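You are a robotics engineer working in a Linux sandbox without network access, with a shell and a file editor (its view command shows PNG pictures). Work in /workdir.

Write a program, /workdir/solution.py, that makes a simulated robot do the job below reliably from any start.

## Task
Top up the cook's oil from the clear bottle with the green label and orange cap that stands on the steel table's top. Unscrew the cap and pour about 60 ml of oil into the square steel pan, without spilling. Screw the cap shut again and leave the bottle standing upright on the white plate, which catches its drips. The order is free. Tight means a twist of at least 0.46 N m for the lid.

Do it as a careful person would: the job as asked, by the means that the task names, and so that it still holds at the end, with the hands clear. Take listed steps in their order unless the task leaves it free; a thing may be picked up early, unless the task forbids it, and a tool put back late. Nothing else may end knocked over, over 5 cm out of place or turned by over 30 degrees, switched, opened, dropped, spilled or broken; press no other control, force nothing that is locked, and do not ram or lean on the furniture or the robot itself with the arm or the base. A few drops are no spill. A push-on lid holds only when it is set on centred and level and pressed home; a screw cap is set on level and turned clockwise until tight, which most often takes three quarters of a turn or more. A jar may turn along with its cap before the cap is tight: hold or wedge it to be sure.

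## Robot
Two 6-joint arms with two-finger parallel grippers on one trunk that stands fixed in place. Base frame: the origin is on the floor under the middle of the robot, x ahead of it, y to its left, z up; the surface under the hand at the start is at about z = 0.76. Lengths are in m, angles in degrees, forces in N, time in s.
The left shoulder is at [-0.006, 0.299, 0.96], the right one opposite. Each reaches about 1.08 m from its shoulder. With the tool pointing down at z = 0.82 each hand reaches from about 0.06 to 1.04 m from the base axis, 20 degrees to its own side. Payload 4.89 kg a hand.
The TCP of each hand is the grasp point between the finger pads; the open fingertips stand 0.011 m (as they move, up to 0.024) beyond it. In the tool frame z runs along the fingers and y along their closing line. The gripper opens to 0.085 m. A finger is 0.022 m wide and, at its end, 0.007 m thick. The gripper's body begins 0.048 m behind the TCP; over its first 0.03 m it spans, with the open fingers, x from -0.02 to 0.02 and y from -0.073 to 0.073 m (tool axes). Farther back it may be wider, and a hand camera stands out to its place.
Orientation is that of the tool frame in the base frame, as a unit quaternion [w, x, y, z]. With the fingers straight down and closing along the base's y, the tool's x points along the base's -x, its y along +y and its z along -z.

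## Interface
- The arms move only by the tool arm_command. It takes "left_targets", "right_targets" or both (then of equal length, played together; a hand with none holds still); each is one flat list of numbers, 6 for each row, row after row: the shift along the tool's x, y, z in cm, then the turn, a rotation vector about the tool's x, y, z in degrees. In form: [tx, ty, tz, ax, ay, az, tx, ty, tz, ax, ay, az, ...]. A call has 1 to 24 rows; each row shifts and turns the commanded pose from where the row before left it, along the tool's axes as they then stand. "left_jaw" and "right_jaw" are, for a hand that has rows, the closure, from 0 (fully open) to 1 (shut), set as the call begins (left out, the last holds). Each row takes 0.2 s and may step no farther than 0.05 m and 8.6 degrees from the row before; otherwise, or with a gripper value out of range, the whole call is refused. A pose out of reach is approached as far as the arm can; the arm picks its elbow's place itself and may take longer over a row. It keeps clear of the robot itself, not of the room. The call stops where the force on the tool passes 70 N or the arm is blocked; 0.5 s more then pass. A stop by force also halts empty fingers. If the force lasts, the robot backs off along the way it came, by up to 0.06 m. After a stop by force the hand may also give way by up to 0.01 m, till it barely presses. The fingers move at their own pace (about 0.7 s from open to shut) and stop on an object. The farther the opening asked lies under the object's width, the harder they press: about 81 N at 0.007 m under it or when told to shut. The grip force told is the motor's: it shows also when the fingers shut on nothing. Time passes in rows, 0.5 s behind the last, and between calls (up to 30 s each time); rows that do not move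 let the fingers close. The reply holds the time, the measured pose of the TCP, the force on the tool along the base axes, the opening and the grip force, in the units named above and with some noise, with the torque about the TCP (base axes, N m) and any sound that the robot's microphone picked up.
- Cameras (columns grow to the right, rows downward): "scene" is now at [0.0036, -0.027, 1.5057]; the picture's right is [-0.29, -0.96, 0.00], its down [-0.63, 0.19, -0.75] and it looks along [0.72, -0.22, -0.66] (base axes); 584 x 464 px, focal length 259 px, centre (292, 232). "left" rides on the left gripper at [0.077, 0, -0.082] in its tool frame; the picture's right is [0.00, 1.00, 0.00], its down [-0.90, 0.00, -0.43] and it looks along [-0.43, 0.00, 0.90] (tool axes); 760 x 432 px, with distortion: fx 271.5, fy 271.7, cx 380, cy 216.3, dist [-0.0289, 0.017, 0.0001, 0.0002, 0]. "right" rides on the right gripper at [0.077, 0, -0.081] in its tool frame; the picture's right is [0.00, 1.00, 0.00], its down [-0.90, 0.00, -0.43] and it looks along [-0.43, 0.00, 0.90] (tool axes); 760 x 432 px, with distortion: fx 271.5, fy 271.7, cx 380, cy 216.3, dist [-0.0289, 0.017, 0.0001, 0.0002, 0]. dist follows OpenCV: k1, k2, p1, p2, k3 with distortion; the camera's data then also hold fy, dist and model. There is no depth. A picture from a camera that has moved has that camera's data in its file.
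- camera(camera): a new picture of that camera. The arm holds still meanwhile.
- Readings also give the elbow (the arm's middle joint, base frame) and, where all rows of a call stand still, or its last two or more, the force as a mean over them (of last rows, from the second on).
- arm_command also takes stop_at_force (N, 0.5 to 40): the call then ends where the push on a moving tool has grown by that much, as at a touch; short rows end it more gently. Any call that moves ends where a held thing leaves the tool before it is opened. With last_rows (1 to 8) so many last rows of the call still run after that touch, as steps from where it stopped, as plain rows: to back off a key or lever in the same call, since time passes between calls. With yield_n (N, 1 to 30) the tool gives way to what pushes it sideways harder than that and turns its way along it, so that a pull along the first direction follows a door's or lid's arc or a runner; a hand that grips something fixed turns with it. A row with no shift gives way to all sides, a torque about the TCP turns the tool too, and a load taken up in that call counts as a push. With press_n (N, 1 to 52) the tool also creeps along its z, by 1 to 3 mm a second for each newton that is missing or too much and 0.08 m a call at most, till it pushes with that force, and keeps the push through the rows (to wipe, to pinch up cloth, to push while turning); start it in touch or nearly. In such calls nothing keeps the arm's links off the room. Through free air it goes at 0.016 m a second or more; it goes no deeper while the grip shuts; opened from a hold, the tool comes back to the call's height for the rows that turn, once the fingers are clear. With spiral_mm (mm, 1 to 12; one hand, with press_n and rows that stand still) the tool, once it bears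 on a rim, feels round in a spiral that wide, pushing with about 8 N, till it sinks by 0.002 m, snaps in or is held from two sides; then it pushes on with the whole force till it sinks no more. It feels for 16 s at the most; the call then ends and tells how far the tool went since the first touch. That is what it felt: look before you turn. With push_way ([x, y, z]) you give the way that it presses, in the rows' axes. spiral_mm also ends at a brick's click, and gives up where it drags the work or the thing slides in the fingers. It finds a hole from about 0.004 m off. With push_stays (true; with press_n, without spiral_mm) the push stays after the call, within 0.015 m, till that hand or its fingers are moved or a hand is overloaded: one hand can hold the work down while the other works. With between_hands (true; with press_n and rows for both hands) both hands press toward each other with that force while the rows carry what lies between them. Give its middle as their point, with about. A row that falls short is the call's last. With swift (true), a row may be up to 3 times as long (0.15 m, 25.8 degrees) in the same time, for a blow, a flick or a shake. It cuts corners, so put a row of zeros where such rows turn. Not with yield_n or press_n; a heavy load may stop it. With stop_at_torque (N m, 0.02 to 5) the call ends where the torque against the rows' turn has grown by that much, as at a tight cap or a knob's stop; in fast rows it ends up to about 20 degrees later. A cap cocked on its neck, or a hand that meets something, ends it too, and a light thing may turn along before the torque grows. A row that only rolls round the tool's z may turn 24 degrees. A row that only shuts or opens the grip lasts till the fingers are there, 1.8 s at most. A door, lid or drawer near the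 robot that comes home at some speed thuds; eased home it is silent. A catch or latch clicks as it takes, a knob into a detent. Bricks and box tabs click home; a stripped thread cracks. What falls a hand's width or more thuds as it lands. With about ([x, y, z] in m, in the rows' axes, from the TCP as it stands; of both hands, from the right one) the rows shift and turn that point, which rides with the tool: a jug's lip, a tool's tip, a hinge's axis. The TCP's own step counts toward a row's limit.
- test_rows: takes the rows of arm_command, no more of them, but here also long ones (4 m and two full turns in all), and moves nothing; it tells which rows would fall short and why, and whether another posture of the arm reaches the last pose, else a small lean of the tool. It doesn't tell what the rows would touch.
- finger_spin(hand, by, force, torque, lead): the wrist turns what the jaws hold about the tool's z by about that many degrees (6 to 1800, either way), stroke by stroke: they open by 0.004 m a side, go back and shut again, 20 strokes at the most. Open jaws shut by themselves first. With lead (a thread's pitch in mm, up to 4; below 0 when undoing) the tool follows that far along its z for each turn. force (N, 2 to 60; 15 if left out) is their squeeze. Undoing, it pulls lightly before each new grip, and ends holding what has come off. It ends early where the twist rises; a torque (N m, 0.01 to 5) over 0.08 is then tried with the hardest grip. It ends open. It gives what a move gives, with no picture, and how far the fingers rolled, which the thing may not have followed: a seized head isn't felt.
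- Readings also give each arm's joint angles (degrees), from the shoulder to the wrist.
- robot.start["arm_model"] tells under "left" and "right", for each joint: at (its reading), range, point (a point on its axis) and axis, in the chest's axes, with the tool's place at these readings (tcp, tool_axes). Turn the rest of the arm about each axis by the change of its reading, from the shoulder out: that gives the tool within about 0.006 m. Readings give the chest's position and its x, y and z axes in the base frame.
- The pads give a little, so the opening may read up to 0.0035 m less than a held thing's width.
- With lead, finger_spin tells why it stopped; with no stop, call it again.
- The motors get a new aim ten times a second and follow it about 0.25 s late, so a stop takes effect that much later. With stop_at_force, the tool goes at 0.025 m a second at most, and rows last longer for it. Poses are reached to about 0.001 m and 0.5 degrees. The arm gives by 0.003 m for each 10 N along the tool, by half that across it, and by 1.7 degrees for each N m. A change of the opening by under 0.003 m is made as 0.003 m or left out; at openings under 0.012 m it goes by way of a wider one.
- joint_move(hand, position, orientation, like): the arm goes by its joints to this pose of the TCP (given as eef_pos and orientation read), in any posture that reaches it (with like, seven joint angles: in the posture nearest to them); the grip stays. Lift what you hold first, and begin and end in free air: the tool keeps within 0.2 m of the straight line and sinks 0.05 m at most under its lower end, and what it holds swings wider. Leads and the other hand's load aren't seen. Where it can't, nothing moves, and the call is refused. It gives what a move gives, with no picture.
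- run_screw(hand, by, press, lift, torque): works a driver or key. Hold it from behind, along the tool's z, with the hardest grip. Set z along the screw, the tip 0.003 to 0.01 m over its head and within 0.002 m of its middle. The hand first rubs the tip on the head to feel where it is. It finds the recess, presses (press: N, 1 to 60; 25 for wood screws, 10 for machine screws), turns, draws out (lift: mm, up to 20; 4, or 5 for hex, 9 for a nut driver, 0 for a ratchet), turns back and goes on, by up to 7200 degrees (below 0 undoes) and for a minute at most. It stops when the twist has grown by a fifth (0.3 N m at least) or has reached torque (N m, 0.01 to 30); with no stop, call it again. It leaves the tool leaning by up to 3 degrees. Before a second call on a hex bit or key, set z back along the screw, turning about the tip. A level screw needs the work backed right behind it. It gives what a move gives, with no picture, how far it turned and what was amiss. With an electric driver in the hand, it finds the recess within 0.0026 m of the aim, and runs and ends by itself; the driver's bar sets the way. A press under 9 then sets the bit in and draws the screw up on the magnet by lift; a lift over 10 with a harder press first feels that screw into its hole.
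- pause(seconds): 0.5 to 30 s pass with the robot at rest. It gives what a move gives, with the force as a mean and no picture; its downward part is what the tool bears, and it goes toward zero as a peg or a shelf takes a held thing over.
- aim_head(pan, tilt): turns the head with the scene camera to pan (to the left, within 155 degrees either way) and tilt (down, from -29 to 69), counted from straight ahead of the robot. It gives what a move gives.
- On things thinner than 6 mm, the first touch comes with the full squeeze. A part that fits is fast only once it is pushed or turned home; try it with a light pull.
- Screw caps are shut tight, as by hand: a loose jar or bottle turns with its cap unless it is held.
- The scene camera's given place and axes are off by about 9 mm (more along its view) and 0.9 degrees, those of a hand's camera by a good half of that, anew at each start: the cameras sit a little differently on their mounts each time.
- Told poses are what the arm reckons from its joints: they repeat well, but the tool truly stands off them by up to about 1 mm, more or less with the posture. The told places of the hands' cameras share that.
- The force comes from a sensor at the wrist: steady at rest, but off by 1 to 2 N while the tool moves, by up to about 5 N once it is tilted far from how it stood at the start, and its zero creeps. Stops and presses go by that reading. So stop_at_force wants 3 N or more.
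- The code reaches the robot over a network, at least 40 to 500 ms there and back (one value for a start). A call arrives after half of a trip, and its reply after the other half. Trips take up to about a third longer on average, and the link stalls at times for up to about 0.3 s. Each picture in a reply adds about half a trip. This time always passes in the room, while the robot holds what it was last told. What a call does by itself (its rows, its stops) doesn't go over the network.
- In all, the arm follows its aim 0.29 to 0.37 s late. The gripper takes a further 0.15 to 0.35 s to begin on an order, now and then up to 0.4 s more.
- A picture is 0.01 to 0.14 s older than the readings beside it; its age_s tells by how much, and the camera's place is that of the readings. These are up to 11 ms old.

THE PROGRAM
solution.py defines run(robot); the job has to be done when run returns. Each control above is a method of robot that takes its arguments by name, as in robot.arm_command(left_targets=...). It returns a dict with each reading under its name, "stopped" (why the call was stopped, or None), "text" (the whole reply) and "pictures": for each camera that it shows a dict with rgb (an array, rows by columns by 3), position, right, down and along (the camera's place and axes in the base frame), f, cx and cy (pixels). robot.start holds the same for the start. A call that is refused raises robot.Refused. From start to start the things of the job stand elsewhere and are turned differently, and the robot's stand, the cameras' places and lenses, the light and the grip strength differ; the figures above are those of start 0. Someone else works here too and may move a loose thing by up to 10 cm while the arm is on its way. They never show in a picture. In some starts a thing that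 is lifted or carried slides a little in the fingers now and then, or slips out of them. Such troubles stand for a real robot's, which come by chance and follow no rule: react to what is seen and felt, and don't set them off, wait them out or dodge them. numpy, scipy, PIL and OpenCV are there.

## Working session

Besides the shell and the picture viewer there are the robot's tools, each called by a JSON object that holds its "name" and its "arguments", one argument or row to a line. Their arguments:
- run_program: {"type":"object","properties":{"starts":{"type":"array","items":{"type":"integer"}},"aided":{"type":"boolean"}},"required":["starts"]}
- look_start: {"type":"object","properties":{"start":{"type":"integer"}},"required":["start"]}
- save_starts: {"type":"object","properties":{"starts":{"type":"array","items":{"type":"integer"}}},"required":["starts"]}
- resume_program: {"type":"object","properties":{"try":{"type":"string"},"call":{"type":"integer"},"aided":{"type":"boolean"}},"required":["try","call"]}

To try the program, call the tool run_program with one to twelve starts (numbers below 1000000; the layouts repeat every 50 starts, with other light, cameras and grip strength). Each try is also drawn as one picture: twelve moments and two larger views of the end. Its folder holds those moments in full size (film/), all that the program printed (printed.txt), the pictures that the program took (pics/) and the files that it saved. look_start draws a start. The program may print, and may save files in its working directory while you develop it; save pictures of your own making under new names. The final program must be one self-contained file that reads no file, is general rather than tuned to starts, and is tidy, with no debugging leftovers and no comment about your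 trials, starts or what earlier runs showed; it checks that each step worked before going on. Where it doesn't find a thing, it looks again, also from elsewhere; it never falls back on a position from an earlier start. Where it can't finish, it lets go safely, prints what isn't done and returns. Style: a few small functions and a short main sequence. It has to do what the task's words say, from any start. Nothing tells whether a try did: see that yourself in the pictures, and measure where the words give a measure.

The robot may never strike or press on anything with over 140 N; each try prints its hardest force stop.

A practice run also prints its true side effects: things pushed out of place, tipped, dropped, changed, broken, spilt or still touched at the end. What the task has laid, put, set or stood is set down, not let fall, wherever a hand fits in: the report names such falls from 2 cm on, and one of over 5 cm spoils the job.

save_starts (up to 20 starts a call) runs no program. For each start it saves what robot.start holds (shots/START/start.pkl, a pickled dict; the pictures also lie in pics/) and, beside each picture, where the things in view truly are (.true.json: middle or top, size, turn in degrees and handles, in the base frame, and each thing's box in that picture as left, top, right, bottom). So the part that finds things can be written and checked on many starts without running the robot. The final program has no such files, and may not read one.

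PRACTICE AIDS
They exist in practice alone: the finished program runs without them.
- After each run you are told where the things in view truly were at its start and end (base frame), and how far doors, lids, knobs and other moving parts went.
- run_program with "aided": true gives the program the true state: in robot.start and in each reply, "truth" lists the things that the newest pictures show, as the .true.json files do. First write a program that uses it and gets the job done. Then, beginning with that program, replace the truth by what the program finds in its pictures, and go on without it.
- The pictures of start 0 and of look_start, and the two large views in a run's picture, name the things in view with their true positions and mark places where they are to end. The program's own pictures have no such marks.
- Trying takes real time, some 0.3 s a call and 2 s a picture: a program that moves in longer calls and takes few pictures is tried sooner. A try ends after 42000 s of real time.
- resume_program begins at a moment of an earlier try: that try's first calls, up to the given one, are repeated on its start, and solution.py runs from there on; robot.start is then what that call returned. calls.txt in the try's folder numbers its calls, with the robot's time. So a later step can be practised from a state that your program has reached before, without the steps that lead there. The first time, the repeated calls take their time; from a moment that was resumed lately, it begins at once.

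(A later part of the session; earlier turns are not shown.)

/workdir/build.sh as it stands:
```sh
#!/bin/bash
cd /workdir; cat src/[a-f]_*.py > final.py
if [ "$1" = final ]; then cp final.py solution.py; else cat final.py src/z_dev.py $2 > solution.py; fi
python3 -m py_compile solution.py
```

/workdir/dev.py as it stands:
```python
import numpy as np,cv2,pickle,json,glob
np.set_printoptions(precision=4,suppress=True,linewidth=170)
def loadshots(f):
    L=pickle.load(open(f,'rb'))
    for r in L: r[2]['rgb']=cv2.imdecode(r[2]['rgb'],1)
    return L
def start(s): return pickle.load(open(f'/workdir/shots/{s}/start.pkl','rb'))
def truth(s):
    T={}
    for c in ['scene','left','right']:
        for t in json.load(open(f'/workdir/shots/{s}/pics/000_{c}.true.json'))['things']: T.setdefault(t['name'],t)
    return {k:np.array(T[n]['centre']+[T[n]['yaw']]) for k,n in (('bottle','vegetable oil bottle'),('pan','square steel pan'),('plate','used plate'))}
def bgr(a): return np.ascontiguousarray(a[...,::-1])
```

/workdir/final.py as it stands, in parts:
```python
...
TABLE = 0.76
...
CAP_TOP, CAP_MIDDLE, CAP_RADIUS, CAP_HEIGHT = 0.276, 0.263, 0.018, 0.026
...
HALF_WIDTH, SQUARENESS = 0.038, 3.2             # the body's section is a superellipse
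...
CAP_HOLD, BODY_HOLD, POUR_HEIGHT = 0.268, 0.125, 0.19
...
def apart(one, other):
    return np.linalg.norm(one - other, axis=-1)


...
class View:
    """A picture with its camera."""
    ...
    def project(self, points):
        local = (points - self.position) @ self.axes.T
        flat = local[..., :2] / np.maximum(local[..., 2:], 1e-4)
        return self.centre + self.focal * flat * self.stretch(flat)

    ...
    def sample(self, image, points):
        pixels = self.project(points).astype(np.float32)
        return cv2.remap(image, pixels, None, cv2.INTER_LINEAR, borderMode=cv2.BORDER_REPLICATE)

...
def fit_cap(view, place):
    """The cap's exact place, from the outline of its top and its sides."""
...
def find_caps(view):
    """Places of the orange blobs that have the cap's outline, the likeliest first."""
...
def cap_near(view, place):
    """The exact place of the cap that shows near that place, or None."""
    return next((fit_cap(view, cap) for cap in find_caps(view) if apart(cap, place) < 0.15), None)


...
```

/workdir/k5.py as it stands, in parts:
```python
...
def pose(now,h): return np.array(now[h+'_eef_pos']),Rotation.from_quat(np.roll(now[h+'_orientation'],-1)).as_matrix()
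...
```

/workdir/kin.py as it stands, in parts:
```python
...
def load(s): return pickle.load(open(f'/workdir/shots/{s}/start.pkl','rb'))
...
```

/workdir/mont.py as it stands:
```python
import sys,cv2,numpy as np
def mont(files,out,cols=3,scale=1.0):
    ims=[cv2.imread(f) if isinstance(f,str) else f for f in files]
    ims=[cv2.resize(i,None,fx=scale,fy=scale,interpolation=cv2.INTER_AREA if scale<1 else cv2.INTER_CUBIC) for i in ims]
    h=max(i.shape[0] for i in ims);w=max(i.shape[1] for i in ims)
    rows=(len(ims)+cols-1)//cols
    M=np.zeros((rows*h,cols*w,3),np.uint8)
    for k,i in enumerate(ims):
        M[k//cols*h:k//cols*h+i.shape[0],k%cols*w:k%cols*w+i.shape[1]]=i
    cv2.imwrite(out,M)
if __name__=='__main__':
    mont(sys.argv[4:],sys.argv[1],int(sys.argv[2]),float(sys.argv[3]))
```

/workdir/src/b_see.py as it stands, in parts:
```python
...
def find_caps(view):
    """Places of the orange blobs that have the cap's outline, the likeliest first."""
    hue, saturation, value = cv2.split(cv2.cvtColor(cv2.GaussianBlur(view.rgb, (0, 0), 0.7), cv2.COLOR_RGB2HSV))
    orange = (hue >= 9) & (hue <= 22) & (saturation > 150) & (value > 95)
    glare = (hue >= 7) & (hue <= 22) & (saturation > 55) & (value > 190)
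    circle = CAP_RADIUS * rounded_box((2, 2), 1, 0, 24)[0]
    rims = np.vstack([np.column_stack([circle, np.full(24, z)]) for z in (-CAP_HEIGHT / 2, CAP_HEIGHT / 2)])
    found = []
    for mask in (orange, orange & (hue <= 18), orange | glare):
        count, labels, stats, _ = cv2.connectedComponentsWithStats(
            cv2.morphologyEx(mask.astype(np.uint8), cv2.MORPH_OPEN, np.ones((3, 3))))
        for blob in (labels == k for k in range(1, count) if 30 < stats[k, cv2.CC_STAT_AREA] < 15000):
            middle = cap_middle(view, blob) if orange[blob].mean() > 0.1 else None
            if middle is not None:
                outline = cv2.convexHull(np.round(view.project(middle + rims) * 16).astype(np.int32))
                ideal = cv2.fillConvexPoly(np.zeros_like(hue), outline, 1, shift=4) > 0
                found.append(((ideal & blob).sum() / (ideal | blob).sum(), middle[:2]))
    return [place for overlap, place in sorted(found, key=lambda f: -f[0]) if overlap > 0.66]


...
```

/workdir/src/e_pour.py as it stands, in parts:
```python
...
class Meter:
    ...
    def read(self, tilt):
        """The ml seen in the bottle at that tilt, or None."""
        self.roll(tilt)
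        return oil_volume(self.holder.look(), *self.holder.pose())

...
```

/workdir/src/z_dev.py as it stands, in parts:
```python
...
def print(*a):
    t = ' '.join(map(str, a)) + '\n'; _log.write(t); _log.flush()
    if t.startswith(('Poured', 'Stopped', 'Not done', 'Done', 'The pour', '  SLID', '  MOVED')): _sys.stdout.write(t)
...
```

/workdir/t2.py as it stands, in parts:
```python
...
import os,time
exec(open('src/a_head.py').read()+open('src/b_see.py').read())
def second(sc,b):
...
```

View /workdir/v/m.png

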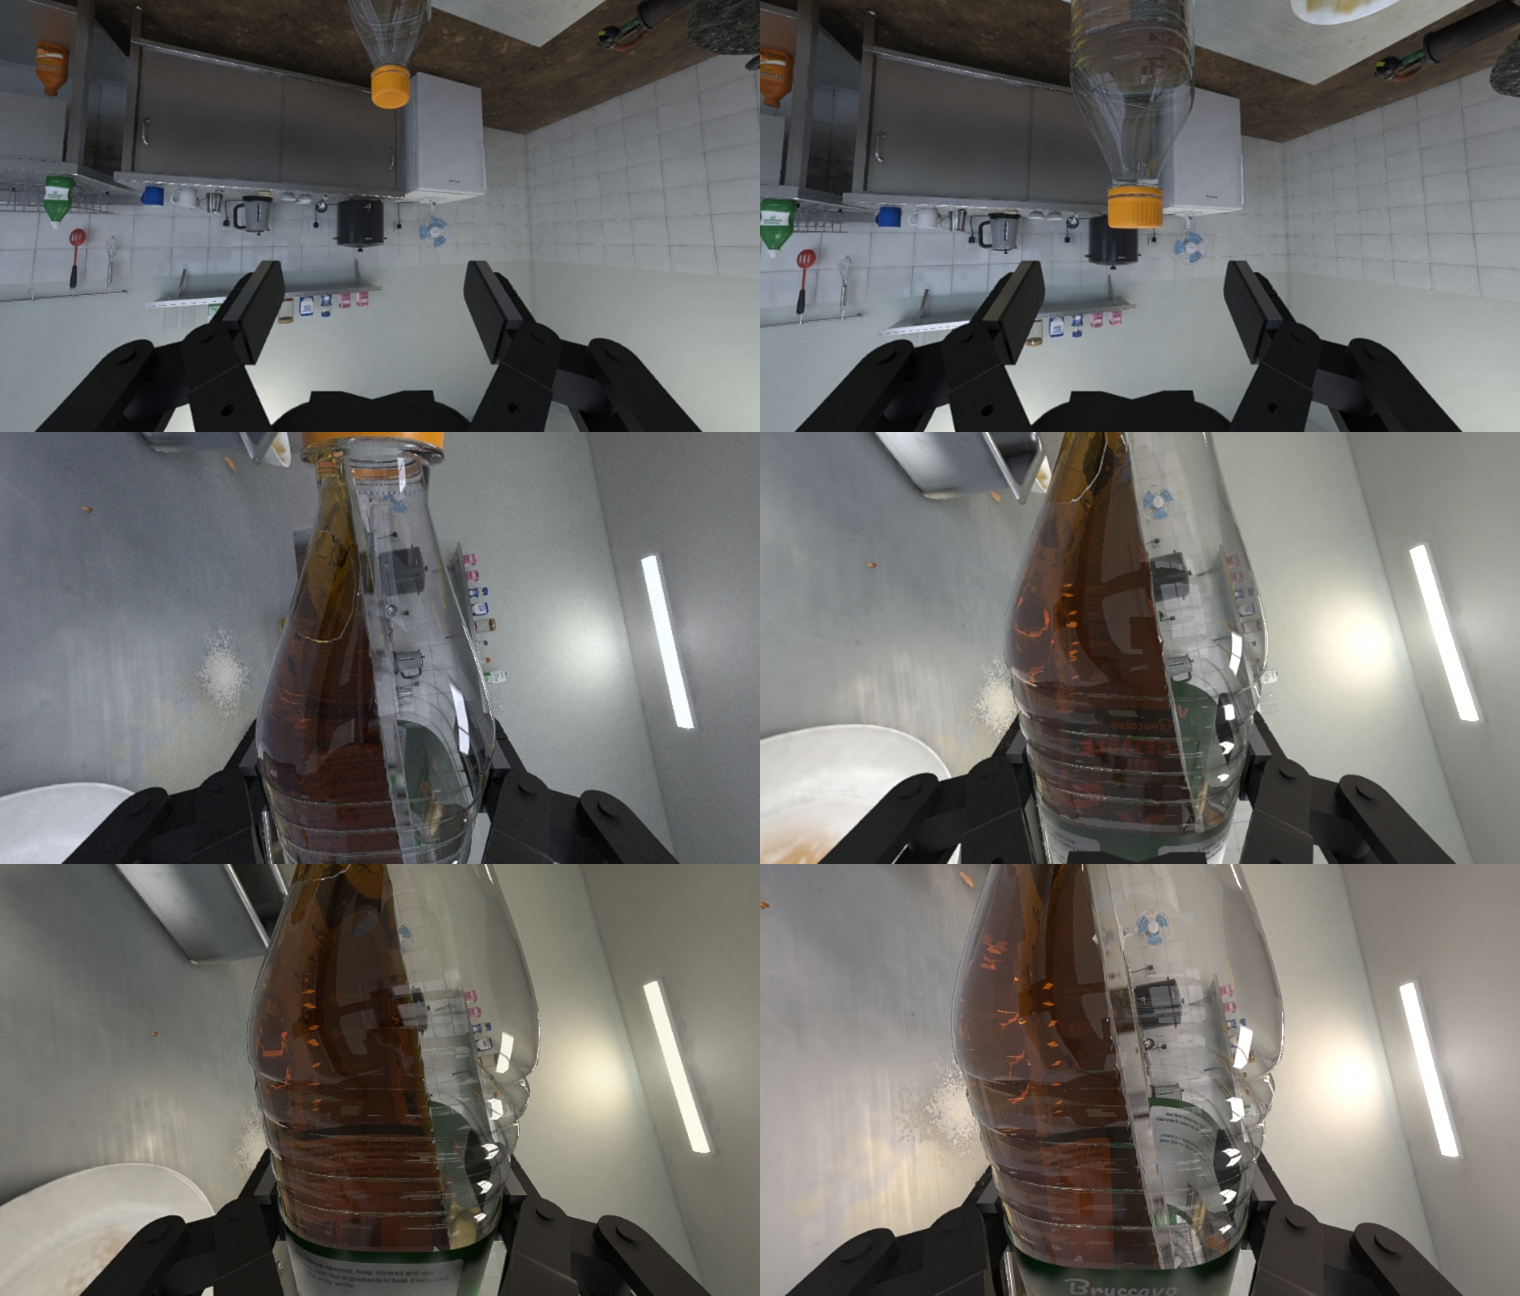

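```bash
cd /workdir; cat > k12.py <<'E'
from k5 import *
def views(f,pre):
    L=loadshots(f'data/{f}.pkl'); txt=open(f'data/{f}.txt').read()
    eyes=dict(zip(('left','right'),[np.array(m.split(),float) for m in re.findall(r'= calibrate None \[(.*)\]',txt)]))
    out=[]
    for x in L:
        if x[0].startswith(pre) and x[1]!='scene':
            h=x[1]; x0=[y for y in L if y[1]==h][0]; ea=View(x0[2]).axes@pose(x0[4],h)[1]
            v=View(x[2]); t,a=pose(x[4],h); v.position,v.axes=t+a@eyes[h],ea@a.T
            out.append((v,t,a,x))
    return out
if __name__=='__main__':
    for v,t,a,x in views('r18/73','sight_cap'):
        c=find_caps(v); print(v.position,c,[fit_cap(v,p) for p in c], fit_cap(v,np.array([1.014,-0.022])))
    ims=[]
    for f in ('r13/4','r13/5','r13/12'):
        V=views(f,'pan_stays'); ims+=[bgr(V[k][0].rgb) for k in (1,3)]
    mont(ims,'v/m.png',2,1)
    ims=[]
    for f in ['r18/%d'%s for s in (70,71,72,74,75,76,77)]+['r14/%d'%s for s in (50,51,53,58,64,65,66,67,68,69)]+['r13/4','r13/5','r13/12']:
        v,t,a,x=views(f,'read<measure')[1]
        height,across=np.meshgrid(np.arange(0.15,0.085,-0.00025),np.arange(-0.034,0.034,0.00025),indexing='ij')
        depth=(HALF_WIDTH**3.2-np.abs(across)**3.2)**(1/3.2)
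        ims.append(bgr((255*(v.sample(v.rgb,t+np.dstack([height-BODY_HOLD,across,-depth])@a.T)/255.)**0.6).astype(np.uint8)))
    mont(ims,'v/m2.png',5,1)
E
python3 k12.py
```

```text
[ 0.7869 -0.1248  1.1694] [array([ 1.0227, -0.0201]), array([ 1.0227, -0.0201]), array([ 1.0227, -0.0201])] [array([ 1.0188, -0.0206]), array([ 1.0188, -0.0206]), array([ 1.0188, -0.0206])] [ 1.0188 -0.0205]
[ 0.8467 -0.0888  1.0437] [array([ 1.0527, -0.0079]), array([ 1.055 , -0.0069]), array([ 1.055 , -0.0069])] [array([ 1.0546, -0.012 ]), array([ 1.0531, -0.0124]), array([ 1.0531, -0.0124])] [ 1.0094 -0.0247]
```

View /workdir/v/m.png

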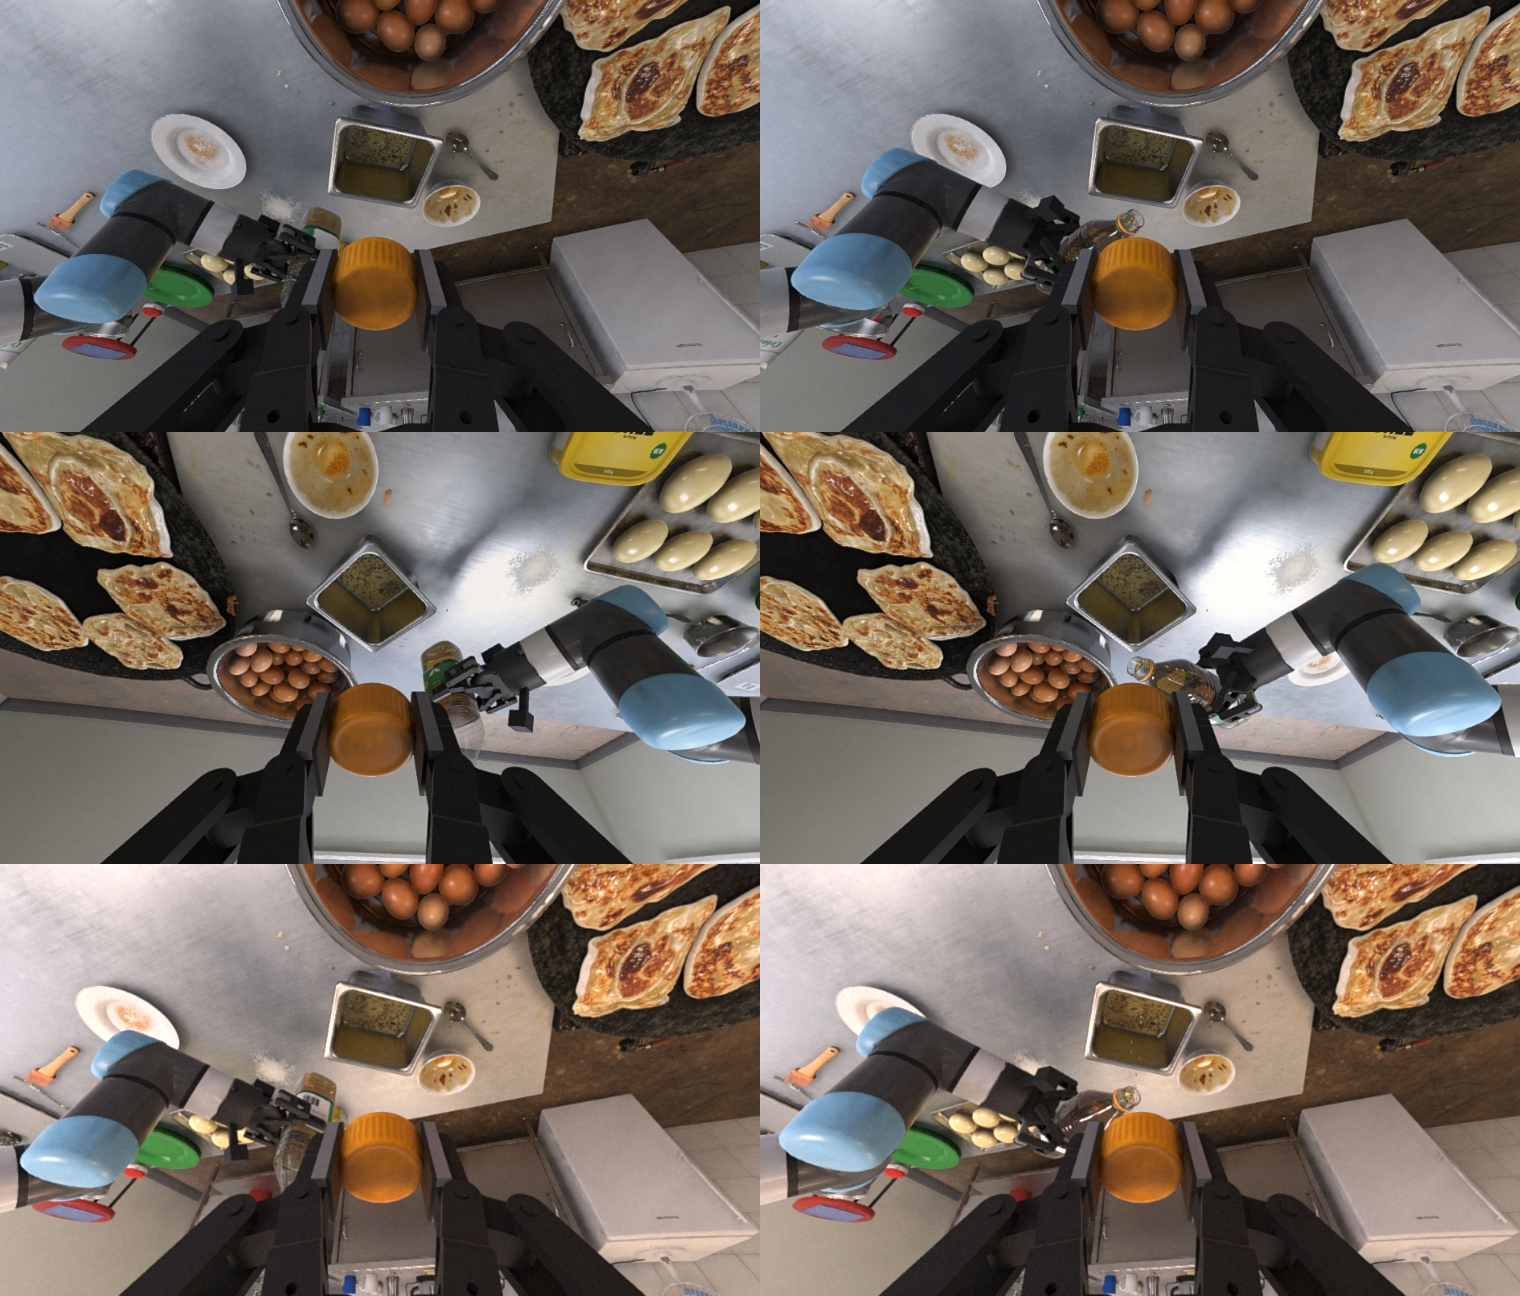

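View /workdir/v/m2.png

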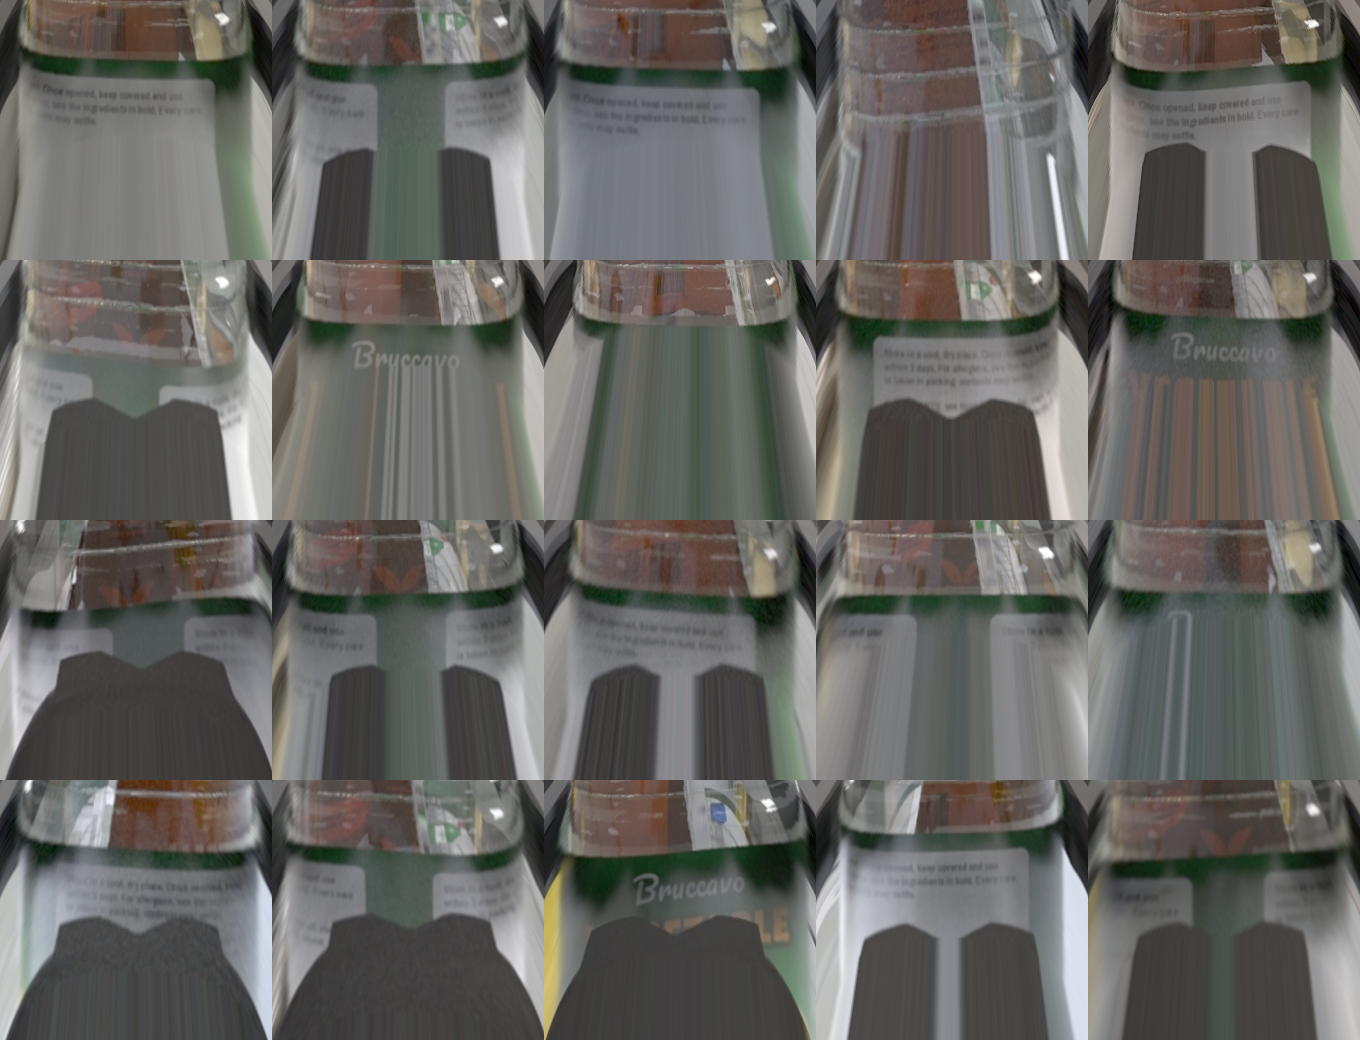

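```bash
cd /workdir; cat > k13.py <<'E'
from k12 import *
import glob,os,pickle
out=[]
for f in sorted(glob.glob('data/r1[348]/*.pkl')):
    f=f[5:-4]
    for v,t,a,x in views(f,'sight_cap')+[y for y in views(f,'stand_on_plate')]:
        T=[q for q in x[3] if q['name']=='lid']
        if T: out.append((f,x[0],v.__dict__,np.array(T[0]['centre'][:2])))
pickle.dump(out,open('data/caps.pkl','wb')); print(len(out))
E
python3 k13.py; cat > k14.py <<'E'
from dev import *
import sys,time
exec(open('final.py').read())
from multiprocessing import Pool
D=pickle.load(open('data/caps.pkl','rb'))
def one(k):
    f,who,d,true=D[k]; v=View.__new__(View); v.__dict__=d
    c=[p for p in find_caps(v) if apart(p,true)<0.15]; r=cap_near(v,true+[0.01,-0.01])
    way=(true-v.position[:2]); dist=np.linalg.norm(way); way/=dist
    return f,who[:9],dist,v.position[2]-TABLE-CAP_TOP,(c[0]-true)@way*1000 if c else None,None if r is None else (r-true)@np.array([way,[-way[1],way[0]]]).T*1000
R=Pool(8).map(one,range(len(D)))
for r in sorted(R,key=lambda r:r[3]):
    if r[3]<0.07 or r[5] is None or np.abs(r[5]).max()>6: print(r[0],r[1],'dist %.2f over %.3f'%r[2:4],None if r[4] is None else round(r[4],1),None if r[5] is None else r[5].round(1))
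E=np.array([r[5] for r in R if r[5] is not None and r[1]=='sight_cap' and r[3]<0.18]); print(len(E),E.mean(0),E.std(0))
E
nproc; time python3 k14.py
```

```text
139
2
r18/73 sight_cap dist 0.18 over 0.008 41.2 [41.4 -5.8]
r14/64 sight_cap dist 0.17 over 0.033 16.0 [11.3  1.4]
r14/51 sight_cap dist 0.17 over 0.037 5.7 [-5.   0.1]
r18/75 sight_cap dist 0.17 over 0.038 11.6 [6.3 0.5]
r14/50 stand_on_ dist 0.27 over 0.186 10.1 [6.7 1.4]
r14/66 stand_on_ dist 0.26 over 0.189 7.2 [10.4 -0.8]
r18/77 stand_on_ dist 0.26 over 0.189 8.9 [9.1 0.7]
r14/67 stand_on_ dist 0.27 over 0.189 12.5 [12.  -0.6]
r14/53 stand_on_ dist 0.27 over 0.190 12.3 [12.5 -1.1]
r18/70 stand_on_ dist 0.27 over 0.193 4.7 [7.2 0.8]
r14/64 stand_on_ dist 0.27 over 0.195 9.7 [ 7.2 -1.2]
r13/12 stand_on_ dist 0.27 over 0.195 16.0 [17.7  0.7]
r14/65 stand_on_ dist 0.27 over 0.195 10.4 [ 6.6 -1.7]
r18/76 stand_on_ dist 0.27 over 0.196 5.6 [6.9 2.3]
r13/4 stand_on_ dist 0.27 over 0.197 13.3 [13.5  0.3]
r14/58 stand_on_ dist 0.27 over 0.199 19.5 [11.2  2.6]
r14/68 stand_on_ dist 0.28 over 0.200 17.6 [8.4 0.7]
r14/69 stand_on_ dist 0.28 over 0.206 7.2 [ 6.5 -0. ]
r13/5 stand_on_ dist 0.30 over 0.261 15.6 [10.1 -1.7]
91 [0.5192 0.0487] [4.7818 1.0291]
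real	0m8.138s
user	0m14.805s
sys	0m0.743s
```

```bash
cd /workdir; python3 - <<'E'
p='src/b_see.py'; s=open(p).read()
s=s.replace('''        count, labels, stats, _ = cv2.connectedComponentsWithStats(
            cv2.morphologyEx(mask.astype(np.uint8), cv2.MORPH_OPEN, np.ones((3, 3))))
''','''        mask = cv2.morphologyEx(mask.astype(np.uint8), cv2.MORPH_OPEN, np.ones((3, 3)))
        count, labels, stats, _ = cv2.connectedComponentsWithStats(
            cv2.morphologyEx(mask, cv2.MORPH_CLOSE, np.ones((5, 1))))
''')
open(p,'w').write(s)
E
./build.sh dev; python3 k14.py | grep -v stand_on; head -30 k1.py; head -20 k2.py; head -20 k3.py
```

```text
r18/73 sight_cap dist 0.18 over 0.008 14.7 [-4.3 -0.9]
r14/64 sight_cap dist 0.17 over 0.033 10.7 [11.7  1.5]
r14/51 sight_cap dist 0.17 over 0.037 5.6 [-4.8  0.1]
r18/75 sight_cap dist 0.17 over 0.038 7.1 [6.3 0.6]
91 [0.0315 0.1071] [2.1453 0.84  ]
from h4 import *
L=loadshots('data/r12/13.pkl'); S=start(13)
for h in ('right',):
    v=View(S['pictures'][h]); t,a=pose(S,h); eye=(v.position-t)@a; ea=v.axes@a; P(eye,S['pictures'][h]['right'],S['pictures'][h]['position'],S['pictures'][h].keys())
    for x in L:
        if x[1]!=h: continue
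        v=View(x[2]); t,a=pose(x[4],h)
        P(x[0][:12],np.round(((v.position-t)@a-eye)*1000,2),np.round(np.degrees(Rotation.from_matrix((v.axes@a).T@ea).as_rotvec()),3))
from dev import *
exec(open('final.py').read())
import time
def pose(now,h): return np.array(now[h+'_eef_pos']),Rotation.from_quat(np.roll(now[h+'_orientation'],-1)).as_matrix()
for s,true in ((2,90),(7,68),(9,72),(11,74),(13,57),(12,0)):
    L=loadshots(f'data/r12/{s}.pkl'); S=start(s); M={}
    def V(x,eye,ea):
        v=View(x[2]); t,a=pose(x[4],x[1]); v.position,v.axes=t+a@eye,ea@a.T; return v
    for h in ('left','right'):
        v=View(S['pictures'][h]); t,a=pose(S,h); eye,ea=(v.position-t)@a,v.axes@a
        X=[x for x in L if x[1]==h and x[4][h+'_gripper_width']>0.084][:3]
        t0=time.time(); sh,sc=fit_pads([V(x,eye,ea) for x in X],*pose(X[-1][4],h),X[-1][4][h+'_gripper_width'])
        M[h]=(eye-sh@pose(X[-1][4],h)[1],ea); print(s,h,M[h][0],round(sc,2),round(time.time()-t0,2),end=' | ')
    print()
    o=[];c=[]
    for x in L:
        if x[0].startswith('read<'): o.append(oil_volume(V(x,*M[x[1]]),*pose(x[4],x[1])))
        if x[0].startswith(('sight_cap','grip_cap')):
            b=[t_ for t_ in x[3] if 'bottle' in t_['name'] or t_['name']=='lid']
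            if b:
from dev import *
from mont import mont
ims=[]
for s in (12,5):
    L=loadshots(f'data/r13/{s}.pkl')
    P=[x for x in L if x[0].startswith('pan_stays')]; R=[x for x in L if x[0].startswith('read<drain')]
    ims+=[bgr(P[-1][2]['rgb']),bgr(R[7][2]['rgb'])]
    W=[x for x in L if x[0].startswith('watch<stand')]
    ims+=[bgr(W[1][2]['rgb'])]
mont([ims[i] for i in (0,3,1,4,2,5)],'v/m.png',2,1)
```

```bash
cd /workdir; cat > k15.py <<'E'
from k12 import *
import glob,pickle
out={}
for f in sorted(glob.glob('data/r1[348]/*.pkl')):
    f=f[5:-4]; V=views(f,'read<')
    if not V: continue
    out[f]=[]
    for v,t,a,x in V[:6]+V[6::5]:
        height,across=np.meshgrid(np.arange(0.04,-0.02,-0.0002),np.arange(-0.026,0.0261,0.001),indexing='ij')
        depth=(HALF_WIDTH**3.2-np.abs(across)**3.2)**(1/3.2); P=t+np.dstack([height,across,-depth])@a.T
        b=[q for q in x[3] if 'bottle' in q['name']][0]
        out[f].append((v.sample(v.rgb.astype(np.float32),P),v.project(P)[...,1],(b['centre']-t)@a,a))
pickle.dump(out,open('data/labels.pkl','wb'))
E
python3 k15.py; cat > k16.py <<'E'
from dev import *
from mont import mont
D=pickle.load(open('data/labels.pkl','rb')); H=np.arange(0.04,-0.02,-0.0002); ims=[]
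for f,L in D.items():
    R=[]
    for st,rows,rel,a in L:
        red,green,blue=cv2.split(st)
        g=np.tanh(8*(green-red)/(green+red+20)); g=cv2.blur(g,(1,12))
        step=(g[12:]-g[:-12]).mean(1); k=step.argmax()
        R.append((H[k+6]*1000,step[k],rel[0]*1000,rel[2]*1000))
    R=np.array(R); print(f,'edge %.1f sd %.2f  contrast %.2f..%.2f  rel x %.1f z %.1f  diff %.1f'%(R[:,0].mean(),R[:,0].std(),R[:,1].min(),R[:,1].max(),R[:,2].mean(),R[:,3].mean(),R[:,0].mean()-R[:,2].mean()))
E
python3 k16.py
```

```text
r13/12 edge 6.0 sd 0.07  contrast 0.91..0.93  rel x 11.4 z 0.4  diff -5.4
r13/4 edge 6.5 sd 0.12  contrast 0.66..0.77  rel x 12.0 z 0.5  diff -5.5
r13/5 edge 12.1 sd 0.10  contrast 0.74..0.85  rel x 9.9 z 3.8  diff 2.1
r14/50 edge 9.2 sd 0.00  contrast 0.65..0.71  rel x 12.3 z 1.6  diff -3.1
r14/51 edge 10.1 sd 0.09  contrast 1.04..1.09  rel x 11.7 z 2.2  diff -1.6
r14/53 edge 11.0 sd 0.00  contrast 0.82..0.88  rel x 11.6 z 2.9  diff -0.6
r14/58 edge 4.3 sd 0.16  contrast 0.61..0.62  rel x 9.0 z 0.4  diff -4.7
r14/64 edge 6.8 sd 0.06  contrast 0.84..1.02  rel x 11.4 z 0.8  diff -4.6
r14/65 edge 6.8 sd 0.00  contrast 0.82..0.90  rel x 10.8 z 1.5  diff -4.0
r14/66 edge 6.3 sd 0.10  contrast 0.99..1.07  rel x 12.7 z 0.2  diff -6.4
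r14/67 edge 7.0 sd 0.00  contrast 0.85..0.91  rel x 11.4 z 1.1  diff -4.4
r14/68 edge 7.4 sd 0.06  contrast 0.80..0.86  rel x 11.6 z 1.7  diff -4.2
r14/69 edge 7.5 sd 0.12  contrast 0.70..0.78  rel x 9.0 z 3.3  diff -1.5
r18/70 edge 10.2 sd 0.05  contrast 1.14..1.19  rel x 12.6 z 1.8  diff -2.4
r18/71 edge 9.2 sd 0.07  contrast 0.83..0.97  rel x 11.6 z 1.9  diff -2.4
r18/72 edge 7.8 sd 0.08  contrast 1.10..1.13  rel x 12.2 z 1.0  diff -4.3
r18/74 edge -2.8 sd 0.06  contrast 0.11..0.20  rel x -22.4 z 0.6  diff 19.6
r18/75 edge 8.0 sd 0.05  contrast 0.83..0.87  rel x 10.4 z 2.3  diff -2.4
r18/76 edge -0.6 sd 0.16  contrast 0.22..0.25  rel x 1.9 z 1.8  diff -2.5
r18/77 edge 9.2 sd 0.07  contrast 0.84..0.89  rel x 11.1 z 2.4  diff -1.9
```

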